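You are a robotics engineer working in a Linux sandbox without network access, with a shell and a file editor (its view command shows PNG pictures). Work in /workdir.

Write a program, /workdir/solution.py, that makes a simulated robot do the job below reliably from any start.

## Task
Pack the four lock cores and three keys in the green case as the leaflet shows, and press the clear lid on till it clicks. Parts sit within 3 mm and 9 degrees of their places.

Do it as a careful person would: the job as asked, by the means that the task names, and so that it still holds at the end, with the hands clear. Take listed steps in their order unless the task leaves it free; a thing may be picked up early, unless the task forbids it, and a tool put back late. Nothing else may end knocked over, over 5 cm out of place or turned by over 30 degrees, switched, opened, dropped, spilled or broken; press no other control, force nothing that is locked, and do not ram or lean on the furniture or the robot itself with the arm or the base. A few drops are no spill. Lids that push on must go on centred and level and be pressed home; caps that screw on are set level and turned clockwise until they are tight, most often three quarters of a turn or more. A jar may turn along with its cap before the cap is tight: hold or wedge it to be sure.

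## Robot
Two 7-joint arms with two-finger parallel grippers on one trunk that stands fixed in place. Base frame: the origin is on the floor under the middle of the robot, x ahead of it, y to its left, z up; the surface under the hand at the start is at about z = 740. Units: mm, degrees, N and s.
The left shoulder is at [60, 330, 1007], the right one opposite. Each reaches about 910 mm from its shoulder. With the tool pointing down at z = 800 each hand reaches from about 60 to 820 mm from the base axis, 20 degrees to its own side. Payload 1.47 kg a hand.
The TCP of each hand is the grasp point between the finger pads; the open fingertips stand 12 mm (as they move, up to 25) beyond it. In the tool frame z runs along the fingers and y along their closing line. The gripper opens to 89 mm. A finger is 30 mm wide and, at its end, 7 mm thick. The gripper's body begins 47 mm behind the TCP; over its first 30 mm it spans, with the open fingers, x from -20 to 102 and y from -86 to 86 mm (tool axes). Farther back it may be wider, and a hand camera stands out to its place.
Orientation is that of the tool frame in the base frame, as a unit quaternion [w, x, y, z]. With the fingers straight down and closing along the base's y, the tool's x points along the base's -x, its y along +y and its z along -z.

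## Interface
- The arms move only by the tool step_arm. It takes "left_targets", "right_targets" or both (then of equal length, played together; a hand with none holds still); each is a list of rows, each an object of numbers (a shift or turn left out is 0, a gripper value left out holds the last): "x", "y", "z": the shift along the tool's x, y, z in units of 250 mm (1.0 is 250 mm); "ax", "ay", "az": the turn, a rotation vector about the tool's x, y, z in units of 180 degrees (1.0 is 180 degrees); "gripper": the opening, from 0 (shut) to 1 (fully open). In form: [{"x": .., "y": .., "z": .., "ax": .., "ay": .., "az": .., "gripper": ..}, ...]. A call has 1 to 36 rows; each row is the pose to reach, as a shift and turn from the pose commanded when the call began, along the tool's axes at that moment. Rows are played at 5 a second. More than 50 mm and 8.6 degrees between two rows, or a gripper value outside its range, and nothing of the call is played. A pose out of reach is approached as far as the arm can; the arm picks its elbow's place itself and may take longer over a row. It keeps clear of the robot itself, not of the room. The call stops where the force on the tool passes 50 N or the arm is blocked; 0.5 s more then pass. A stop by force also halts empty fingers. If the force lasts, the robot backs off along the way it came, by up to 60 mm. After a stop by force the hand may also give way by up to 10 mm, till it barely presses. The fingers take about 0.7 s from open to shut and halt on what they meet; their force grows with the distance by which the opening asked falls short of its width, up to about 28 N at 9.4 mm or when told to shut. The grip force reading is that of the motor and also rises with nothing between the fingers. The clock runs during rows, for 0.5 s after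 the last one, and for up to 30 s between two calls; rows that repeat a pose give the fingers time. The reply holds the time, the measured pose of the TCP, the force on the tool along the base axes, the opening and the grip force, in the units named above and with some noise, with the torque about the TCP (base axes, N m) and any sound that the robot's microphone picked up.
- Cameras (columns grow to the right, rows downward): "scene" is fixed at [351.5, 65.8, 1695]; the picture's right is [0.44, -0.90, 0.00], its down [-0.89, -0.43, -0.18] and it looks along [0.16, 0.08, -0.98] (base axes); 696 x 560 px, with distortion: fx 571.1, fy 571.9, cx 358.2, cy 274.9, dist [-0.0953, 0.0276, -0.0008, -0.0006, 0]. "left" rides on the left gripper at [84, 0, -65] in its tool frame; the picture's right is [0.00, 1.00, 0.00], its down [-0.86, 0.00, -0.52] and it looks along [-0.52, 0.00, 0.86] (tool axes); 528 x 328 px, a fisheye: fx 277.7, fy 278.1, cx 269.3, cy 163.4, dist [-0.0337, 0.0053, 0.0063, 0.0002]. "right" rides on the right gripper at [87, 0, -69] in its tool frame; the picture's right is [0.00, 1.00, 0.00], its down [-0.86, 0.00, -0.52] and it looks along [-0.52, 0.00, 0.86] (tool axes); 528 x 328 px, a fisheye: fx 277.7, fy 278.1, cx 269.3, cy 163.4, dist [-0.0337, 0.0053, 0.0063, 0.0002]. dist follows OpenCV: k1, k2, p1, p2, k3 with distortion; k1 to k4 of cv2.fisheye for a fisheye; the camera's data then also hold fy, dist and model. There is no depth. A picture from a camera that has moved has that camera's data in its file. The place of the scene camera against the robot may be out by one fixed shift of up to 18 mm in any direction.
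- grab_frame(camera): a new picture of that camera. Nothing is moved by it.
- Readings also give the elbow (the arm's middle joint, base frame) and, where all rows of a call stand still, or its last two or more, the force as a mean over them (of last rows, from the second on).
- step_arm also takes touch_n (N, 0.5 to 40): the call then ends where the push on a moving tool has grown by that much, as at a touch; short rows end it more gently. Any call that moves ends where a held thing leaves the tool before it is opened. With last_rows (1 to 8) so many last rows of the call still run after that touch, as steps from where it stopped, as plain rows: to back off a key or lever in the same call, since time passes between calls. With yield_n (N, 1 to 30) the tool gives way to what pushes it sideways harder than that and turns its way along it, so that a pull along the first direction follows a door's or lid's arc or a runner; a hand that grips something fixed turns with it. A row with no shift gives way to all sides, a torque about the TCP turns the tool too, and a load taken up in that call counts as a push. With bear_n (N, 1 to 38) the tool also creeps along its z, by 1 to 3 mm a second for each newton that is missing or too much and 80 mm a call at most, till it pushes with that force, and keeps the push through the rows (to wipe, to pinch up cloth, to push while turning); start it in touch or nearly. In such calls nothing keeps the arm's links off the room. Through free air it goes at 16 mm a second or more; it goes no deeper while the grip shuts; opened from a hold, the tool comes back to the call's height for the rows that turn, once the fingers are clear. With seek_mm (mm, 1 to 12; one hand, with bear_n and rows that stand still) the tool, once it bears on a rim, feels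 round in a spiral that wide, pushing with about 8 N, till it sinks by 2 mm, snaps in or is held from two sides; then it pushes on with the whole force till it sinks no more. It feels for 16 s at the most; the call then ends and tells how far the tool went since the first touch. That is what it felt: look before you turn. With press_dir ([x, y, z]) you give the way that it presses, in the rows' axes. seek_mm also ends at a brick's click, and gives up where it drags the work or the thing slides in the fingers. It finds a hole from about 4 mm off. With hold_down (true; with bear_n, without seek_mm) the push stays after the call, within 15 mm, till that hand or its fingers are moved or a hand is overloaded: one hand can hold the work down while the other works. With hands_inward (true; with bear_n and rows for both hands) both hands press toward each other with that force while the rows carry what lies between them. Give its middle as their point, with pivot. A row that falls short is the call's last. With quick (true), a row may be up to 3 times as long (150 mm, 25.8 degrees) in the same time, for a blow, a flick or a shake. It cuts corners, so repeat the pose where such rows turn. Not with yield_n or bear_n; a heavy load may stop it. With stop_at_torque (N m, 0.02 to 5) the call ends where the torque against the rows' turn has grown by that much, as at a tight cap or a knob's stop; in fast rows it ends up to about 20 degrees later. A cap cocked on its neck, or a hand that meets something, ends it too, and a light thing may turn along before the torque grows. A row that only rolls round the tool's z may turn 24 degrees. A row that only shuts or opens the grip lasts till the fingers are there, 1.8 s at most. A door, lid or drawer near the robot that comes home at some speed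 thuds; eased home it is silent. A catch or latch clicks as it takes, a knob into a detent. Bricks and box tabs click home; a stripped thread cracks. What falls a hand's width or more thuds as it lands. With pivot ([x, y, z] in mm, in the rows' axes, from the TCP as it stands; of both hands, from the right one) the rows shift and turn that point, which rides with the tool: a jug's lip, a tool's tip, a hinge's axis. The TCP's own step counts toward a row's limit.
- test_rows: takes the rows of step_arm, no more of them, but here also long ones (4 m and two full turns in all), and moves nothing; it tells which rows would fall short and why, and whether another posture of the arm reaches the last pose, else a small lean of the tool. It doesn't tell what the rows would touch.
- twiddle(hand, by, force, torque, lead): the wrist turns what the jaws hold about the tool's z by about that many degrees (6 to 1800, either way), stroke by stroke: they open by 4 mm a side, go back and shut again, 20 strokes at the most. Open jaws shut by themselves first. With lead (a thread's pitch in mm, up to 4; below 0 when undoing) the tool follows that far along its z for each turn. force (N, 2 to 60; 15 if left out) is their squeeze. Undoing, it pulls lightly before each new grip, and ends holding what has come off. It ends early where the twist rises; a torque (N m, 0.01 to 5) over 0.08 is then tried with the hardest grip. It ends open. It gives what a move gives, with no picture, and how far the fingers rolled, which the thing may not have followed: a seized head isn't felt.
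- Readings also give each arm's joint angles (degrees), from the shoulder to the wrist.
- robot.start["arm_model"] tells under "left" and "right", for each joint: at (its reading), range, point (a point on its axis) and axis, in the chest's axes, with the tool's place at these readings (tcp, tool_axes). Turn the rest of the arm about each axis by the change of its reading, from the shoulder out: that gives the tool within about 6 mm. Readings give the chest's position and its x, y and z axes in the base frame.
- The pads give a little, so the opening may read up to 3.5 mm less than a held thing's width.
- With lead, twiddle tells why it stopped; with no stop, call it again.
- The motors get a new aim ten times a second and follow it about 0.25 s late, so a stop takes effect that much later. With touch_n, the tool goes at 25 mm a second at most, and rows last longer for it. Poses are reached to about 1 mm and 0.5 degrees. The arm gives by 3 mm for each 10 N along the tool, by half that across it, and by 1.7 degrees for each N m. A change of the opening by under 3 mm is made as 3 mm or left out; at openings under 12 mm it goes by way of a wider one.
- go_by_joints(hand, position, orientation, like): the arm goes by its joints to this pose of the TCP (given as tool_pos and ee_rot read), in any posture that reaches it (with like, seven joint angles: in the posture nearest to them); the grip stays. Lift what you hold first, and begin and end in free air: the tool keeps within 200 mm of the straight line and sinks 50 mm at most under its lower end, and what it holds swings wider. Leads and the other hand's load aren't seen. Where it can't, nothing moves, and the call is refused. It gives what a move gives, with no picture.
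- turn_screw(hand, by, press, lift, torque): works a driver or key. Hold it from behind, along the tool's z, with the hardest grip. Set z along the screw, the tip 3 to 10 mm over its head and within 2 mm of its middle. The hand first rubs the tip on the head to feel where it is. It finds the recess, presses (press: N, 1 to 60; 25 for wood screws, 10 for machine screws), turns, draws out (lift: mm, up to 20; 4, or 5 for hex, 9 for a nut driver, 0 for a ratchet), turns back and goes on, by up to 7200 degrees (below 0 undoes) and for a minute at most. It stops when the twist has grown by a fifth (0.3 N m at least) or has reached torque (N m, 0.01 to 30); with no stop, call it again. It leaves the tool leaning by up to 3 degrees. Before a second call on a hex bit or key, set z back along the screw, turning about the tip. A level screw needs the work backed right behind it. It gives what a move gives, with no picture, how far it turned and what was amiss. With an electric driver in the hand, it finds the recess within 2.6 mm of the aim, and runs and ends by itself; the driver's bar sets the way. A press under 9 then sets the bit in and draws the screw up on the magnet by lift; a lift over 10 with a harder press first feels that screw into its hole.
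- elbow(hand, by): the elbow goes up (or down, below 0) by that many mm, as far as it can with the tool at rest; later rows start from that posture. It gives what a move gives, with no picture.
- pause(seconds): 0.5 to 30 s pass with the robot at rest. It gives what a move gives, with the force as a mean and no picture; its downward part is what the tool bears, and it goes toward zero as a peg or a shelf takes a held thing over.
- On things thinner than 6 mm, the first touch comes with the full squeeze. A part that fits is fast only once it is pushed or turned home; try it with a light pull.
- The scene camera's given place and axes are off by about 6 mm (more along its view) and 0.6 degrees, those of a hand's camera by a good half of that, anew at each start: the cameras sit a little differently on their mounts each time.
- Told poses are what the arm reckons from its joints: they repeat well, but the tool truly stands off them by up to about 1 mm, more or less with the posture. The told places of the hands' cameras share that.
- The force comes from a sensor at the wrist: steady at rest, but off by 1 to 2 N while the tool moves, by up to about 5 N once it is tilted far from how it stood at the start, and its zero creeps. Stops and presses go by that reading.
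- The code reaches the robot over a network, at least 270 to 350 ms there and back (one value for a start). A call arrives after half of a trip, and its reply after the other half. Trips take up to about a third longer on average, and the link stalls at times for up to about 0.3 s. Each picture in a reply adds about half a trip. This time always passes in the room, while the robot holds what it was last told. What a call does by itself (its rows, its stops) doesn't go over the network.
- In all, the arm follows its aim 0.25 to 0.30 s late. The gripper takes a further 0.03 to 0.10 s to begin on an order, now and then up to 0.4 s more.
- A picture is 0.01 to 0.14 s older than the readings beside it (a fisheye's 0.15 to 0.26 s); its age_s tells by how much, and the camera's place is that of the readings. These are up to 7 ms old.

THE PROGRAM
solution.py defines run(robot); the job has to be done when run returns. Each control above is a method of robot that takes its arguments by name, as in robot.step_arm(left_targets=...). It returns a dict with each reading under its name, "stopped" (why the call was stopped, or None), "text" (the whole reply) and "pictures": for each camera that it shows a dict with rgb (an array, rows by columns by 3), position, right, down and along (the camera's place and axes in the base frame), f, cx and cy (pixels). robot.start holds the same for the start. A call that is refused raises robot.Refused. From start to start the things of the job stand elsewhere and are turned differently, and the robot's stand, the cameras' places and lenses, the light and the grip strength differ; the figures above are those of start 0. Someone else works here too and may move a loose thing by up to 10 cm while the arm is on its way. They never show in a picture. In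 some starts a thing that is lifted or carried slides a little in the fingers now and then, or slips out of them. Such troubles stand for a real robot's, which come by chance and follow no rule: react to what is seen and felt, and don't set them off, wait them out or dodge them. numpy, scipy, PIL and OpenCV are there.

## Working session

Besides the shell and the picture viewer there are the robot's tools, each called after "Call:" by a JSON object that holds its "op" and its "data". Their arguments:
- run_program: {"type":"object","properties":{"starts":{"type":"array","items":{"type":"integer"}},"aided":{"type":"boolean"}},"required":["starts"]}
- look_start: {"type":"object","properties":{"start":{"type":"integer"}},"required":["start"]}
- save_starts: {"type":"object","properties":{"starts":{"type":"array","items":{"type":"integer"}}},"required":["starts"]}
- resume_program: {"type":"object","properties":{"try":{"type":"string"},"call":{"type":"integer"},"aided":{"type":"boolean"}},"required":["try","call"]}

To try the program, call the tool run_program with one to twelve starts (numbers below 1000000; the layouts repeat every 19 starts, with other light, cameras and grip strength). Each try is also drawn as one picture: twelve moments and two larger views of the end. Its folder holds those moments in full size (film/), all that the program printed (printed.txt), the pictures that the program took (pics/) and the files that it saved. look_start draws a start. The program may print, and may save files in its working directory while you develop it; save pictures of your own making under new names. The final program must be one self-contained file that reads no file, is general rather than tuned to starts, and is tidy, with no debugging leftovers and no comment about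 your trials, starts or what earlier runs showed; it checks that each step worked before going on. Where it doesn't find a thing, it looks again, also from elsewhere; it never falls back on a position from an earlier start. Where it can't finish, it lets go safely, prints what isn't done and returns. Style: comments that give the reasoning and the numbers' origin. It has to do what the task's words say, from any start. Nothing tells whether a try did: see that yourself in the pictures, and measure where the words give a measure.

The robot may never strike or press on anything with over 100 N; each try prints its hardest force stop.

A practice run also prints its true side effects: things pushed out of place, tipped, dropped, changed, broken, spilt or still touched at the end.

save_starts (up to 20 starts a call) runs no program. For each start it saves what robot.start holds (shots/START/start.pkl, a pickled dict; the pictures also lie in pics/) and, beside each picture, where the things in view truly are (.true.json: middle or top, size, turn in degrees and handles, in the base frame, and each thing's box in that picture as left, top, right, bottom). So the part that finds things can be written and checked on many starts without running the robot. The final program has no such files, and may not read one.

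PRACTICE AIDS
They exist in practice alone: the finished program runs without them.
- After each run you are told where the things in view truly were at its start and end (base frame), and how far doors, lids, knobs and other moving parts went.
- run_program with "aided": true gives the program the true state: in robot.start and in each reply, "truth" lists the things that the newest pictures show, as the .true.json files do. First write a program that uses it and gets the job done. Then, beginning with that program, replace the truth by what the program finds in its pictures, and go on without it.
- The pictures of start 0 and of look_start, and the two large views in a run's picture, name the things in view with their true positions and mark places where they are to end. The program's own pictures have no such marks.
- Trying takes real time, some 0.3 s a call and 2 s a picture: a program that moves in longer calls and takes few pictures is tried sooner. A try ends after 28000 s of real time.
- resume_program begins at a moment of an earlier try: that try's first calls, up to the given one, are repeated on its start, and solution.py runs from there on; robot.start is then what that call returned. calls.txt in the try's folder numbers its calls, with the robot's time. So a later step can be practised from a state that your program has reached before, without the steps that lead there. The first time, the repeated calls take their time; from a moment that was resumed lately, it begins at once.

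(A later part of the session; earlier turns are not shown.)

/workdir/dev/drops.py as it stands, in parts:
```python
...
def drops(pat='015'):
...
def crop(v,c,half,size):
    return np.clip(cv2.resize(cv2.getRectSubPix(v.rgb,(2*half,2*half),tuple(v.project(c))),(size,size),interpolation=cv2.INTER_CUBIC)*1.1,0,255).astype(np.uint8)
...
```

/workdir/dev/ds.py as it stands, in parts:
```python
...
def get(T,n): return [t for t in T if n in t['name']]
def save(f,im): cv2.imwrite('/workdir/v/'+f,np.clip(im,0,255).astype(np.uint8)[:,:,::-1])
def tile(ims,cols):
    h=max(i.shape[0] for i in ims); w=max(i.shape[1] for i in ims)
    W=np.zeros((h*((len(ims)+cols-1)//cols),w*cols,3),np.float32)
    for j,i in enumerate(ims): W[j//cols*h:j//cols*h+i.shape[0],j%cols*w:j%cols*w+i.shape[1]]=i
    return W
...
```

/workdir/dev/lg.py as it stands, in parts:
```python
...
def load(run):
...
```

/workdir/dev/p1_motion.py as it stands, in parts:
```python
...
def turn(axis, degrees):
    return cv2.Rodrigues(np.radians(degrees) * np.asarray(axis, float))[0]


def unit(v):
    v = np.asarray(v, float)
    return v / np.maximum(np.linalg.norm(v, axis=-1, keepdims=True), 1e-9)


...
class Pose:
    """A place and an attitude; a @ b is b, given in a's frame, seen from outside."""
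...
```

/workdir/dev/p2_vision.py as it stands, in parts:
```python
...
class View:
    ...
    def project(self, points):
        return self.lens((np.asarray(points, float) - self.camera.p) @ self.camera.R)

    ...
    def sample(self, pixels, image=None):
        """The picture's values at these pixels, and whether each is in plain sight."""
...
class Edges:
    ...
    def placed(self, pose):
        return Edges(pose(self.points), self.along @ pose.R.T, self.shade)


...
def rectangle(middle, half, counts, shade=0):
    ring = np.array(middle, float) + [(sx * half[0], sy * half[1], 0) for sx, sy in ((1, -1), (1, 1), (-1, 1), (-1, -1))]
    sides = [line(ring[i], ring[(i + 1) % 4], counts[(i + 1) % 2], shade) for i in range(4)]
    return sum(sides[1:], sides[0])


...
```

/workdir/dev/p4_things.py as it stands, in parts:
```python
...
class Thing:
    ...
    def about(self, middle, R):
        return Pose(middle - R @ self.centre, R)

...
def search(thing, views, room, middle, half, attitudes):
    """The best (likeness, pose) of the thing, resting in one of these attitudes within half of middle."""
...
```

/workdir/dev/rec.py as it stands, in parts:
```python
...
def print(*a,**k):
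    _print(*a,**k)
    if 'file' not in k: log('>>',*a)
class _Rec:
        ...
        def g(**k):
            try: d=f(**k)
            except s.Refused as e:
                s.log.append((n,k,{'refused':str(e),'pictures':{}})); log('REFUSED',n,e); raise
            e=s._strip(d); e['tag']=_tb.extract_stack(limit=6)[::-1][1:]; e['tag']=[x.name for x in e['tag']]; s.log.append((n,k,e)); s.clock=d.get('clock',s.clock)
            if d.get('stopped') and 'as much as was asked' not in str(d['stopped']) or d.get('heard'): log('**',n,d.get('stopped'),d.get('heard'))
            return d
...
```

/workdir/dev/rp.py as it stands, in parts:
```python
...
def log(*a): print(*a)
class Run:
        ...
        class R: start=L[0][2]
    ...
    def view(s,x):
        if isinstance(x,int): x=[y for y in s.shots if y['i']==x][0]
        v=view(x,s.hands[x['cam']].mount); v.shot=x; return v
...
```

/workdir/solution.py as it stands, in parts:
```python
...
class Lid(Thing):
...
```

```bash
cd /workdir/dev; cat rec.py rp.py drops.py t_7.py sh.py t_p.py lg.py ds.py; cat o1.txt o2.txt; ls /workdir /workdir/tries 2>/dev/null | head -60
```

```text
# ---- development wrapper: records every call
import pickle as _pk, time as _tm, traceback as _tb
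_cur=[None]
def att(p):
    y,l=split(p.R); return (int(round(y)),int(round(np.degrees(np.linalg.norm(l)))),int(round(np.degrees(np.arcsin(-p.R[2,0])))))
def log(*a):
    r=_cur[0]; f=open('log.txt','a'); print('[%d|%d]'%(len(r.log)-1,r.clock),*[str(x).replace('np.float64','') for x in a],file=f); f.close()
_print=print
def print(*a,**k):
    _print(*a,**k)
    if 'file' not in k: log('>>',*a)
class _Rec:
    def __init__(s,r): s._r=r; s.start=r.start; s.Refused=r.Refused; s.log=[('start',{},s._strip(r.start))]; s.tag=None; s.clock=0
    def _strip(s,d):
        d=dict(d); d['pictures']={c:{k:v for k,v in p.items() if k!='rgb'} for c,p in d.get('pictures',{}).items()}; return d
    def __getattr__(s,n):
        f=getattr(s._r,n)
        def g(**k):
            try: d=f(**k)
            except s.Refused as e:
                s.log.append((n,k,{'refused':str(e),'pictures':{}})); log('REFUSED',n,e); raise
            e=s._strip(d); e['tag']=_tb.extract_stack(limit=6)[::-1][1:]; e['tag']=[x.name for x in e['tag']]; s.log.append((n,k,e)); s.clock=d.get('clock',s.clock)
            if d.get('stopped') and 'as much as was asked' not in str(d['stopped']) or d.get('heard'): log('**',n,d.get('stopped'),d.get('heard'))
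            return d
        return g
_run=run
def run(robot):
    r=_Rec(robot); _cur[0]=r; t=_tm.time(); c=_tm.process_time()
    try: _run(r)
    except Exception: log(_tb.format_exc()); raise
    finally: log('real',int(_tm.time()-t),'cpu',int(_tm.process_time()-c)); _pk.dump(r.log,open('log.pkl','wb'))
# helpers to rebuild views and room from a logged run of the full program
from ds import *
def att(p):
    y,l=split(p.R); return (int(round(y)),int(round(np.degrees(np.linalg.norm(l)))),int(round(np.degrees(np.arcsin(-p.R[2,0])))))
def log(*a): print(*a)
class Run:
    def __init__(s,name):
        s.L=L=lg.load(name); s.shots=[]; last=L[0][2]
        for i,(n,a,r) in enumerate(L):
            if n!='grab_frame':
                if 'left_tool_pos' in r: last=r
                continue
            c=a['camera']
            if c!='scene': s.shots.append(dict(i=i,tag=r['tag'],cam=c,pic=r['pictures'][c],truth=r.get('truth'),tool=toolpose(last,c),opening=last[c+'_gripper_width']))
        class R: start=L[0][2]
        s.hands={k:Hand(R,k) for k in('left','right')}
        f='/workdir/dev/cache_%s.pkl'%name.split('/')[-1]
        if __import__('os').path.exists(f): cal=pickle.load(open(f,'rb'))
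        else:
            cal={}; board=find_board([View(lg.rgb([r for n,a,r in L if n=='grab_frame'][0]['pictures']['scene']))]); g=board@Pose((-50,0,27))
            for k in('right','left'):
                sh=[x for x in s.shots if x['cam']==k and 'calibrate' in x['tag']][:5]; g=spot_case(view(sh[0]),g,60)
                m,g=calibrate([view(x) for x in sh[1:]],g); cal[k]=(m.fix.p,m.fix.R,m.cast,g.p,g.R)
            pickle.dump(cal,open(f,'wb'))
        for k,v in cal.items(): s.hands[k].mount=Mount(Pose(*v[:2]),v[2]); s.hands[k].case=Pose(*v[3:])
        s.room=Room(s.hands['left'].case)
    def view(s,x):
        if isinstance(x,int): x=[y for y in s.shots if y['i']==x][0]
        v=view(x,s.hands[x['cam']].mount); v.shot=x; return v
    def views(s,a,b,tag=None): return [s.view(x) for x in s.shots if a<=x['i']<=b and (tag is None or tag in x['tag'])]
from rp import *
import re
def drops(pat='015'):
    out=[]
    for d in sorted(glob.glob('/workdir/runs/%s*'%pat)):
        n=d.split('/')[-1]; r=None; ls=open(d+'/log.txt').read().split('\n')
        for k,l in enumerate(ls):
            m=re.match(r'\[(\d+)\|\d+\] DROP (\S+) (\[.*?\]) (\S+) (\S+)',l)
            if m:
                r=r or Run(n); i=int(m[1]); e=[int(x[1:].split('|')[0]) for x in ls[k:] if 'END' in x][0]
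                out.append(dict(run=r,n=n[-2:],name=m[2],c=np.array(eval(m[3])),yaw=float(m[4]),tilt=float(m[5]),far=[x for x in r.shots if i-5<=x['i']<=i and 'document' in x['tag']],near=[x for x in r.shots if i<x['i']<=e]))
    return out
def crop(v,c,half,size):
    return np.clip(cv2.resize(cv2.getRectSubPix(v.rgb,(2*half,2*half),tuple(v.project(c))),(size,size),interpolation=cv2.INTER_CUBIC)*1.1,0,255).astype(np.uint8)
if __name__=='__main__':
    D=drops(); ims=[]; lids=[]
    for k,d in enumerate(D):
        if abs(d['c'][2]-773)<1 and d['name']!='lid' or d['name']=='matched' and d['tilt']<3 and d['c'][2]<765: continue
        for x in d['near'][:2 if d['name']=='lid' else 1]:
            im=crop(d['run'].view(x),d['c'],130 if d['name']=='lid' else 65,200); cv2.putText(im,'%d %s t%d z%d'%(k,d['n'],d['tilt'],d['c'][2]),(3,14),0,.5,(255,255,0),1); (lids if d['name']=='lid' else ims).append(im)
    save('a.png',tile(ims+lids,8)); print(len(D),len(ims),len(lids))
from drops import *
D=drops(); ims=[]
def make(n): return Core(Pose()) if n=='matched' else Lid(Pose()) if n=='lid' else Key(Pose(),n=='fitting')
def draw(v,t,pose,c,half,size):
    im=crop(v,c,half,size); px=(v.project(pose(t.edges(pose.inverse()(v.camera.p)).points))-v.project(c)+half)*size/2/half
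    for p in px: cv2.circle(im,tuple(np.round(p).astype(int)),1,(255,0,0),-1)
    return im
if __name__=='__main__':
  for k,d in enumerate(D):
    if abs(d['c'][2]-773)<1 and d['name']!='lid' or d['name']=='matched' and d['tilt']<3 and d['c'][2]<765: continue
    if (d['name']=='lid')!=(sys.argv[1]=='lid'): continue
    r=d['run']; V=[r.view(x) for x in d['near']]; t=make(d['name']); t0=time.time(); r.room.things=[]
    res=[search(t,V,r.room,d['c']+[7,-5,0],21,a) for a in t.rests]; s,p=max(res,key=lambda x:x[0]); t.pose=p
    print(k,d['name'][:3],np.round([x[0] for x in res],2),(t.middle-d['c']).round(),int(np.degrees(np.arccos(p.R[2,2]))-d['tilt']),'%.0fs'%(time.time()-t0))
    im=draw(V[0],t,p,d['c'],130 if d['name']=='lid' else 55,200); cv2.putText(im,str(k),(3,14),0,.5,(255,255,0),1); ims.append(im)
  save(sys.argv[1]+'.png',tile(ims,7))
# python3 sh.py RUN first last [cols] [scale]: tiles the pictures of these calls
from ds import *
L=lg.load(sys.argv[1]); idx=[]
for a in sys.argv[2].split(','):
    a=a.split('-'); idx+=range(int(a[0]),int(a[-1])+1)
cols=int(sys.argv[3]) if len(sys.argv)>3 else 3; sc=float(sys.argv[4]) if len(sys.argv)>4 else 1
ims=[]
for i in idx:
    n,a,r=L[i]
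    for c,p in r['pictures'].items():
        if n=='grab_frame' or c+'_targets' in a:
            im=cv2.resize(lg.rgb(p)['rgb'],None,fx=sc,fy=sc,interpolation=cv2.INTER_CUBIC); cv2.putText(im,'%d %s'%(i,c),(30,20),0,.6,(255,255,0),2); ims.append(im)
save('sh.png',tile(ims,cols)); print(len(ims))
from ds import *
def att(p):
    y,l=split(p.R); return (int(round(y)),int(round(np.degrees(np.linalg.norm(l)))),int(round(np.degrees(np.arcsin(-p.R[2,0])))))
TH={'19':90,'21':-178,'23':-158,'25':102,'26':180,'27':78,'32':96}
class R: pass
for run in [r for r in RUNS if int(r[-2:])%19 in eval(sys.argv[1])]:
    L=lg.load(run); r=R(); r.start=L[0][2]; H=[Hand(r,'left'),Hand(r,'right')]
    S,T=shots(run); case=level(get(T,'core case')[0]['centre'][:2]+[776.]); room=Room(case); lf=get(T,'leaflet')[0]
    room.leaflet=level(lf['centre'][:2]+[740],lf['yaw']+90)@Pose((-96,0,0)); l=get(T,'lid')[0]
    room.things=[Key(case@Pose(top,turn(Y,-3)),b) for top,b in KEY_STANDS]+[Lid(level(l['centre'][:2]+[796],l['yaw']+90))]
    room.things+=[Core(Pose(t['centre'][:2]+[776 if t['centre'][2]>758 else 767]) if t['tilt']<20 else Core.lying(t['centre'],740,TH[run[-2:]])) for t in get(T,'matched')]
    P=Planner(room,H); busy=H[0]; out=[]; t0=time.time()
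    for name,seat in STEPS:
        for k in range(4):
            thing=min([t for t in room.things if t.name==name and not t.packed],key=lambda t:(not t.upright,-t.pose.p[1])); seat_=case@seat
            into=[(p.shifted(s*Z),s/3) for s in thing.shorts for p in thing.alike(seat_)]; plan=None
            for goals,final in [(into,True)]+[([(p,0) for p in ps],False) for ps in thing.in_between(room.free_spots(thing))]:
                pl=P.plans(thing,goals,final,busy)
                if pl: plan=pl[0]; break
            if plan is None: out.append(name+' NONE'); thing.packed=True; break
            busy=plan.hand; sh=plan.goal.p[2]-seat_.p[2]
            if plan.cost>6 or not final: out.append('%s%s %s %.0f %s %s %s'%(name[-4:],'' if final else '>',plan.hand.side[0],plan.cost,att(plan.pick),att(plan.place),'s%d'%sh if final and sh else ''))
            thing.pose=seat_ if final else plan.goal
            if final: thing.packed=True; break
    print(int(run[-2:])%19,'%.0fs'%(time.time()-t0),' | '.join(out).replace(', ',','))
import pickle,glob,cv2,numpy as np,os
def load(run):
    d=glob.glob('/workdir/runs/%s*'%run)[0] if not os.path.isdir(run) else run
    log=pickle.load(open(d+'/log.pkl','rb'))
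    fs=sorted(glob.glob(d+'/pics/*.png'),key=lambda f:int(os.path.basename(f).split('_')[0]))
    first={os.path.basename(f)[4:-4]:f for f in fs[:3]}; rest=fs[3:]; k=0
    for i,(n,a,r) in enumerate(log):
        for c,p in r['pictures'].items():
            if i==0: p['file']=first.get(c)
            else:
                p['file']=rest[k]; assert rest[k].endswith(c+'.png'); k+=1
    return log
def rgb(p):
    p=dict(p); p['rgb']=np.ascontiguousarray(cv2.imread(p['file'])[:,:,::-1]); return p
import lg,glob,pickle,numpy as np,cv2,sys,time
src=''.join(open('/workdir/dev/'+f).read() for f in sorted(__import__('os').listdir('/workdir/dev')) if f[0]=='p' and f[1].isdigit() and f.endswith('.py'))
exec(compile(src,'sol','exec'))
RUNS=sorted(glob.glob('/workdir/runs/00[789]_start*'),key=lambda s:int(s.split('start')[1]))+['/workdir/runs/006_start28']
def toolpose(r,side):
    w,x,y,z=r[side+'_ee_rot']; return Pose(r[side+'_tool_pos'],Rotation.from_quat([x,y,z,w]).as_matrix())
def shots(run):
    L=lg.load(run); out=[]; last=L[0][2]; truth=[]
    for n,a,r in L:
        truth+=r.get('truth',[])
        if n!='grab_frame': last=r; continue
        c=a['camera']; s=dict(tag=r['tag'],cam=c,pic=r['pictures'][c],truth=r.get('truth'))
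        if c!='scene': s.update(tool=toolpose(last,c),opening=last[c+'_gripper_width'])
        out.append(s)
    T=[]
    for t in truth:
        if not any(u['name']==t['name'] and np.linalg.norm(np.array(u['centre'])-t['centre'])<6 for u in T): T.append(t)
    return out,T
def view(s,fix=None):
    return View(lg.rgb(s['pic']),fix or Mount(Pose(),np.ones(3)),s.get('tool'),s.get('opening'))
def get(T,n): return [t for t in T if n in t['name']]
def save(f,im): cv2.imwrite('/workdir/v/'+f,np.clip(im,0,255).astype(np.uint8)[:,:,::-1])
def tile(ims,cols):
    h=max(i.shape[0] for i in ims); w=max(i.shape[1] for i in ims)
    W=np.zeros((h*((len(ims)+cols-1)//cols),w*cols,3),np.float32)
    for j,i in enumerate(ims): W[j//cols*h:j//cols*h+i.shape[0],j%cols*w:j%cols*w+i.shape[1]]=i
    return W
def fixes(run):
    f=pickle.load(open('/workdir/dev/fix.pkl','rb'))[run]; return {k:Pose(*v) if len(v)==2 else Mount(Pose(*v[:2]),v[2]) for k,v in f.items()}
1 mat [0.43 0.6  0.6 ] [ 0. -0.  0.] -6 2s
3 bla [0.4  0.36 0.74 0.61] [-0.  2.  1.] 2 3s
4 fit [0.23 0.8  0.81 0.84] [-0.  1.  1.] 0 2s
8 bla [0.39 0.72 0.72 0.67] [1. 1. 1.] -1 3s
12 mat [0.33 0.54 0.53] [ 1. -1. -1.] 3 1s
14 bla [0.2  0.8  0.82 0.75] [ 2. -0.  1.] 3 3s
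17 mat [0.36 0.52 0.51] [ 0.  1. -1.] 8 1s
18 bla [0.26 0.26 0.65 0.61] [-1.  1.  1.] -2 3s
20 fit [0.47 0.32 0.8  0.8 ] [-1.  1.  1.] -3 3s
22 mat [0.39 0.6  0.62] [-0. -0. -0.] 3 1s
24 bla [0.41 0.42 0.59 0.65] [-1.  2. -0.] 4 3s
25 bla [0.25 0.79 0.8  0.73] [-0.  3.  1.] -3 3s
26 fit [0.18 0.7  0.7  0.7 ] [-1.  2.  1.] 0 3s
28 mat [0.35 0.57 0.57] [0. 0. 0.] 6 2s
38 mat [0.46 0.48 0.5 ] [  5. -28.   0.] 30 1s
39 mat [0.41 0.49 0.47] [ 0.  2. -1.] 2 1s
40 bla [0.51 0.65 0.65 0.75] [-1.  0. -2.] -4 3s
41 bla [0.3  0.76 0.76 0.75] [-1.  1.  1.] 0 3s
49 bla [0.19 0.81 0.81 0.76] [-1. -1.  2.] 0 3s
50 fit [0.23 0.83 0.82 0.79] [-1. -1.  1.] 0 3s
5 lid [0.48 0.75 0.69] [-0.  1. -1.] 0 3s
11 lid [0.47 0.69 0.53] [-0.  0. -1.] -1 3s
15 lid [0.52 0.69 0.61] [ 1. -1. -1.] 0 3s
21 lid [0.43 0.72 0.72] [-1.  1. -1.] -14 3s
27 lid [0.45 0.65 0.61] [-0.  3. -1.] 0 3s
32 lid [0.71 0.64 0.64] [-0.  1.  1.] 0 3s
33 lid [0.77 0.65 0.76] [ 0. -0.  0.] 0 3s
34 lid [0.78 0.67 0.71] [ 0. -0. -1.] 0 3s
35 lid [0.69 0.59 0.67] [-0. -0.  0.] 0 3s
36 lid [0.59 0.58 0.58] [-0. -0.  1.] -179 4s
37 lid [0.6  0.59 0.59] [-0. -0.  0.] -173 3s
43 lid [0.62 0.61 0.61] [-1.  0.  2.] -179 3s
44 lid [0.47 0.71 0.58] [-1.  1. -0.] -1 3s
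45 lid [0.54 0.73 0.72] [0. 0. 0.] 0 3s
51 lid [0.71 0.61 0.61] [-1. -1.  1.] 0 3s
52 lid [0.5  0.67 0.51] [-1. -1. -2.] 0 3s
/workdir:
dev
pics
runs
shots
solution.py
start0
v
```

```bash
cd /workdir/dev; cat > t_8.py <<'E'
from drops import *
D=drops(); ims=[]
for k in (32,33,35,36,37,43,21,27):
    d=D[k]
    for x in d['near'][:2]:
        im=crop(d['run'].view(x),d['c'],125,330); cv2.putText(im,'%d t%d'%(k,d['tilt']),(3,14),0,.5,(255,255,0),1); ims.append(im)
save('a.png',tile(ims,4))
E
python3 t_8.py
```

```text
(no output)
```

View /workdir/v/a.png

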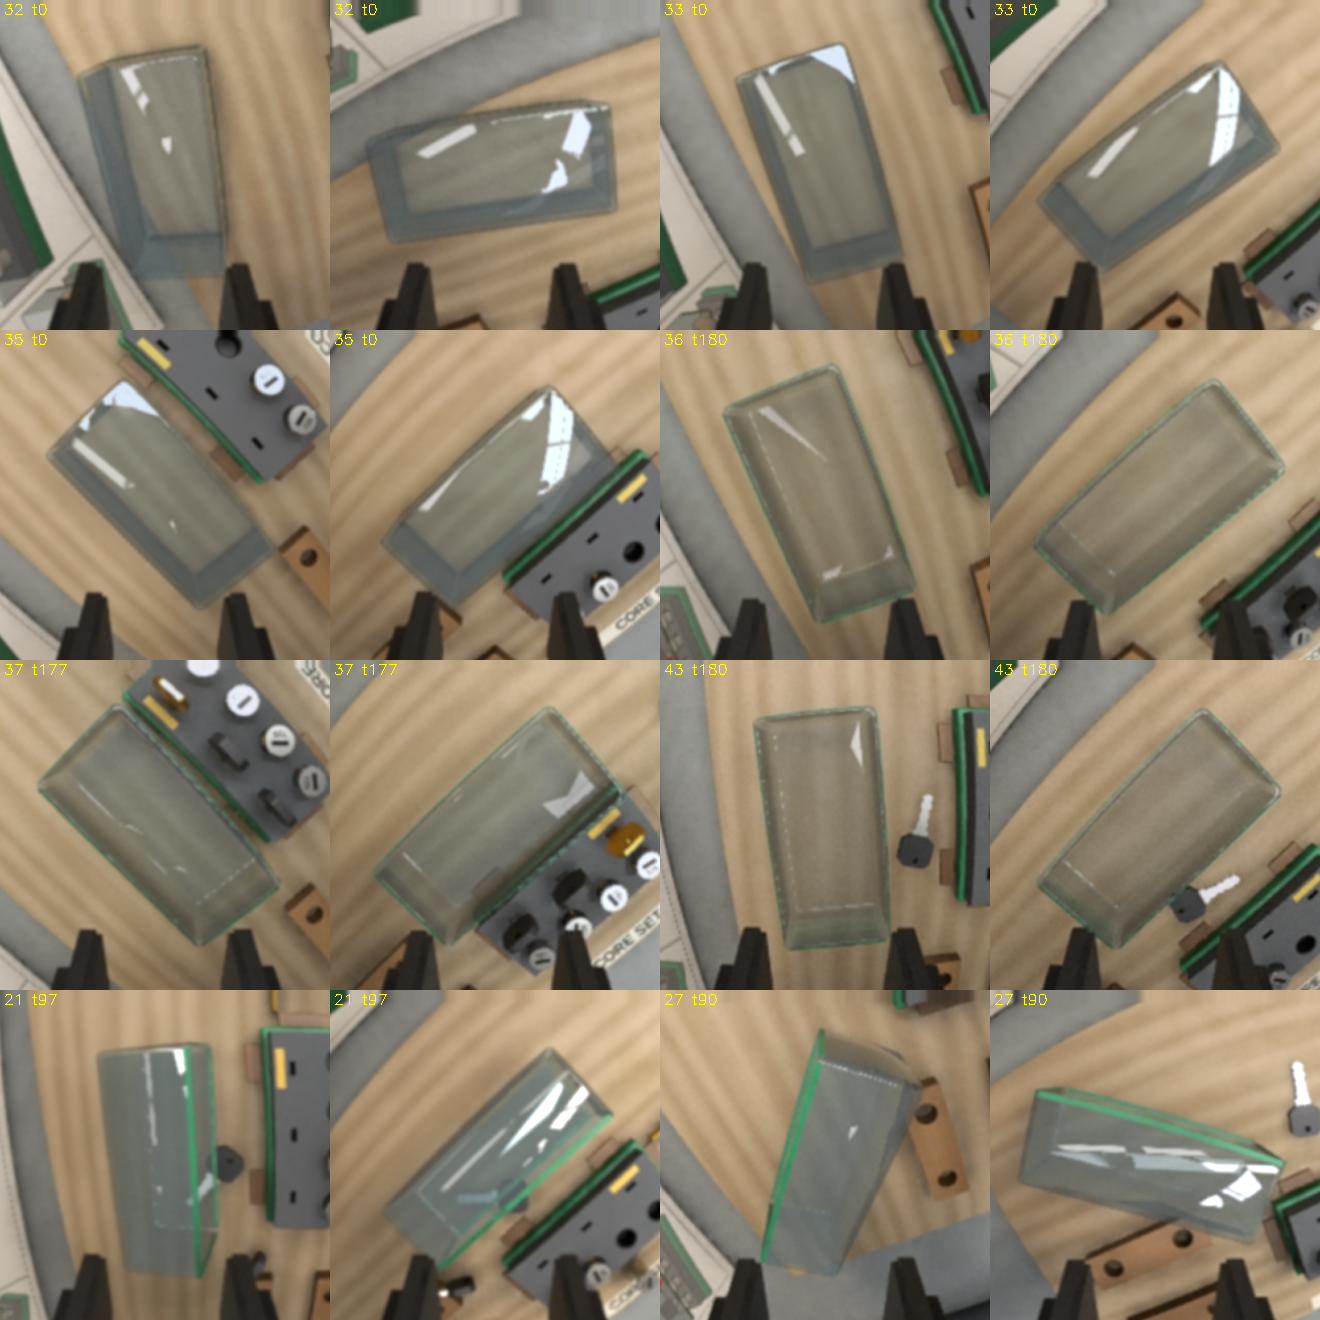

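```bash
cd /workdir/dev; cat > t_9.py <<'E'
from drops import *
import pickle
D=drops(); out={}
def green(v,pose):
    ring=rectangle((0,0,-46),(28.6,61.5),(12,24)).placed(pose)
    px=v.project(ring.points); al=unit(v.project(ring.points+.3*ring.along)-px); ac=np.c_[-al[:,1],al[:,0]]
    rgb,seen=v.sample(px[:,None]+np.arange(-6,6.1)[:,None]*ac[:,None]); c=np.log(rgb+10); g=c[...,1]-(c[...,0]+c[...,2])/2
    r=(g[:,3:-3].max(1)-np.maximum(g[:,0],g[:,-1]))[seen.all(1)]
    return np.clip(r/0.06,0,1).mean(), np.median(r)
for k,d in enumerate(D):
    if d['name']!='lid': continue
    r=d['run']; V=[r.view(x) for x in d['near']]; t=Lid(Pose()); r.room.things=[]
    s,p=max([search(t,V,r.room,d['c']+[7,-5,0],21,a) for a in t.rests[:2]],key=lambda x:x[0]); t.pose=p
    if (p.R[2,2]>0.5)!=(d['tilt']<60): p=t.about(t.middle,p.R@turn(Y,180))
    q=t.about(t.middle,p.R@turn(Y,180))
    F=[r.view(x) for x in d['far']]
    print(k,int(d['tilt']),np.mean([green(v,p) for v in V],0).round(2),np.mean([green(v,q) for v in V],0).round(2))
E
python3 t_9.py
```

```text
5 90 [0.07 0.  ] [0.86 0.16]
11 90 [0.11 0.01] [0.73 0.12]
15 90 [0.68 0.1 ] [ 0.05 -0.  ]
21 97 [0.03 0.  ] [0.71 0.11]
27 90 [0.06 0.  ] [0.59 0.12]
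32 0 [0.17 0.01] [0.08 0.  ]
33 0 [0.11 0.  ] [0.07 0.  ]
34 0 [0.09 0.  ] [0.07 0.  ]
35 0 [0.12 0.  ] [0.16 0.  ]
36 180 [0.85 0.06] [0.2 0. ]
37 177 [0.74 0.05] [ 0.14 -0.  ]
43 180 [0.82 0.06] [0.23 0.01]
44 90 [0.87 0.13] [0.07 0.  ]
45 90 [ 0.06 -0.  ] [0.72 0.07]
51 0 [0.15 0.01] [0.11 0.  ]
52 90 [0.72 0.1 ] [0.07 0.  ]
```

```bash
cd /workdir/dev; ls ../runs | tr '\n' ' '; echo; grep -h -B1 -A14 "plan lid" ../runs/013_start44/log.txt | cut -c1-170 | tail -32; cat > t_10.py <<'E'
from rp import *
for d in sorted(glob.glob('/workdir/runs/01[0-5]*')):
    try: L=lg.load(d)
    except Exception as e: print(d,'x'); continue
    g=[r for n,a,r in L if n=='grab_frame']
    print(d[-11:],len(g),sum('inspect' in r['tag'] for r in g),sum('pick' in r['tag'] for r in g),int(any(r.get('truth') for r in g)),end=' | ')
print([r['truth'] for r in g if r.get('truth')][3][:2])
E
python3 t_10.py
```

```text
002_start1 003_start0 004_start0 005_start0 006_start24 006_start28 007_start19 007_start24 008_start20 008_start21 008_start22 008_start23 008_start25 008_start26 008_start27 008_start29 008_start30 008_start31 008_start32 008_start33 009_start34 009_start35 009_start36 009_start37 010_start0 011_start39 012_start39 013_start40 013_start42 013_start43 013_start44 014_start38 014_start40 014_start41 014_start42 014_start43 014_start45 014_start46 014_start47 014_start48 014_start49 014_start50 014_start51 015_start58 015_start60 015_start66 015_start67 015_start68 015_start69 015_start71 015_start72 015_start74 015_start75 
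[403|562] felt 0.5 [ 0.5 -0.1  0.6]
[405|563] plan lid right final True cost 0.1 pick (-115, 0, 0) place (-90, 0, 0) goal [ 0.  0. 32.]
[414|575] measured [ 1.1  1.4 -0.5] [649.1 -64.8 795.5] 1.6
[415|575] plan lid right final True cost 0.1 pick (-117, 0, 0) place (-90, 0, 0) goal [ 0.  0. 32.]
[419|580] hover
[421|585] gripped 59.1 26.9 [-0.1 -0.3  0.6] off [ 0.1 -0.4 -0.3]
[423|586] in hand
[426|590] lifted 59.1
[430|594] case [-0.6  0.3  0.3] -0.11 0.61
[434|603] poke 0 0 True 14.6 of 15.0 [ 0.4 -0.1  1. ] None
[440|612] felt 1.3 [ 0.6 -0.2  1. ]
[441|613] press [ 0.3 -0.3  2.4] 1.2  None
[442|614] press [0.1 0.  5.2] 1.1  None
[443|615] press [-1.5 -1.7  7.6] 1.0  None
[444|616] press [-2.1 -1.8 10.1] 0.9  None
[445|618] press [-2.8 -2.2 11.6] 0.8  None
[446|619] press [-2.1 -2.7 12.8] 0.8  None
[447|620] ** step_arm None snap
/workdir/runs/010_start0 x
011_start39 159 28 0 0 | /workdir/runs/012_start39 x
013_start40 37 6 9 1 | 013_start42 37 6 9 1 | 013_start43 97 22 25 1 | 013_start44 77 20 30 1 | 014_start38 63 13 12 1 | 014_start40 66 16 24 1 | 014_start41 61 14 21 1 | 014_start42 79 18 15 1 | 014_start43 31 4 6 1 | 014_start45 6 0 0 1 | 014_start46 77 20 30 1 | 014_start47 69 14 21 1 | 014_start48 67 16 24 1 | 014_start49 15 0 0 1 | 014_start50 61 14 21 1 | 014_start51 101 24 27 1 | 015_start58 97 16 24 1 | 015_start60 97 16 24 1 | 015_start66 79 14 20 1 | 015_start67 97 16 24 1 | 015_start68 97 16 24 1 | 015_start69 131 22 32 1 | 015_start71 95 20 27 1 | 015_start72 114 20 29 1 | 015_start74 72 16 24 1 | 015_start75 110 18 27 1 | [{'name': 'matched core', 'centre': [514.0, 3.0, 762.0], 'size': [17.0, 17.0, 27.0], 'yaw': -16.0, 'tilt': 0, 'foot_top_z': [749.0, 776.0]}, {'name': 'matched core', 'centre': [627.0, 179.0, 753.0], 'size': [17.0, 17.0, 27.0], 'yaw': 163.0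, 'tilt': 0, 'foot_top_z': [740.0, 767.0]}]
```

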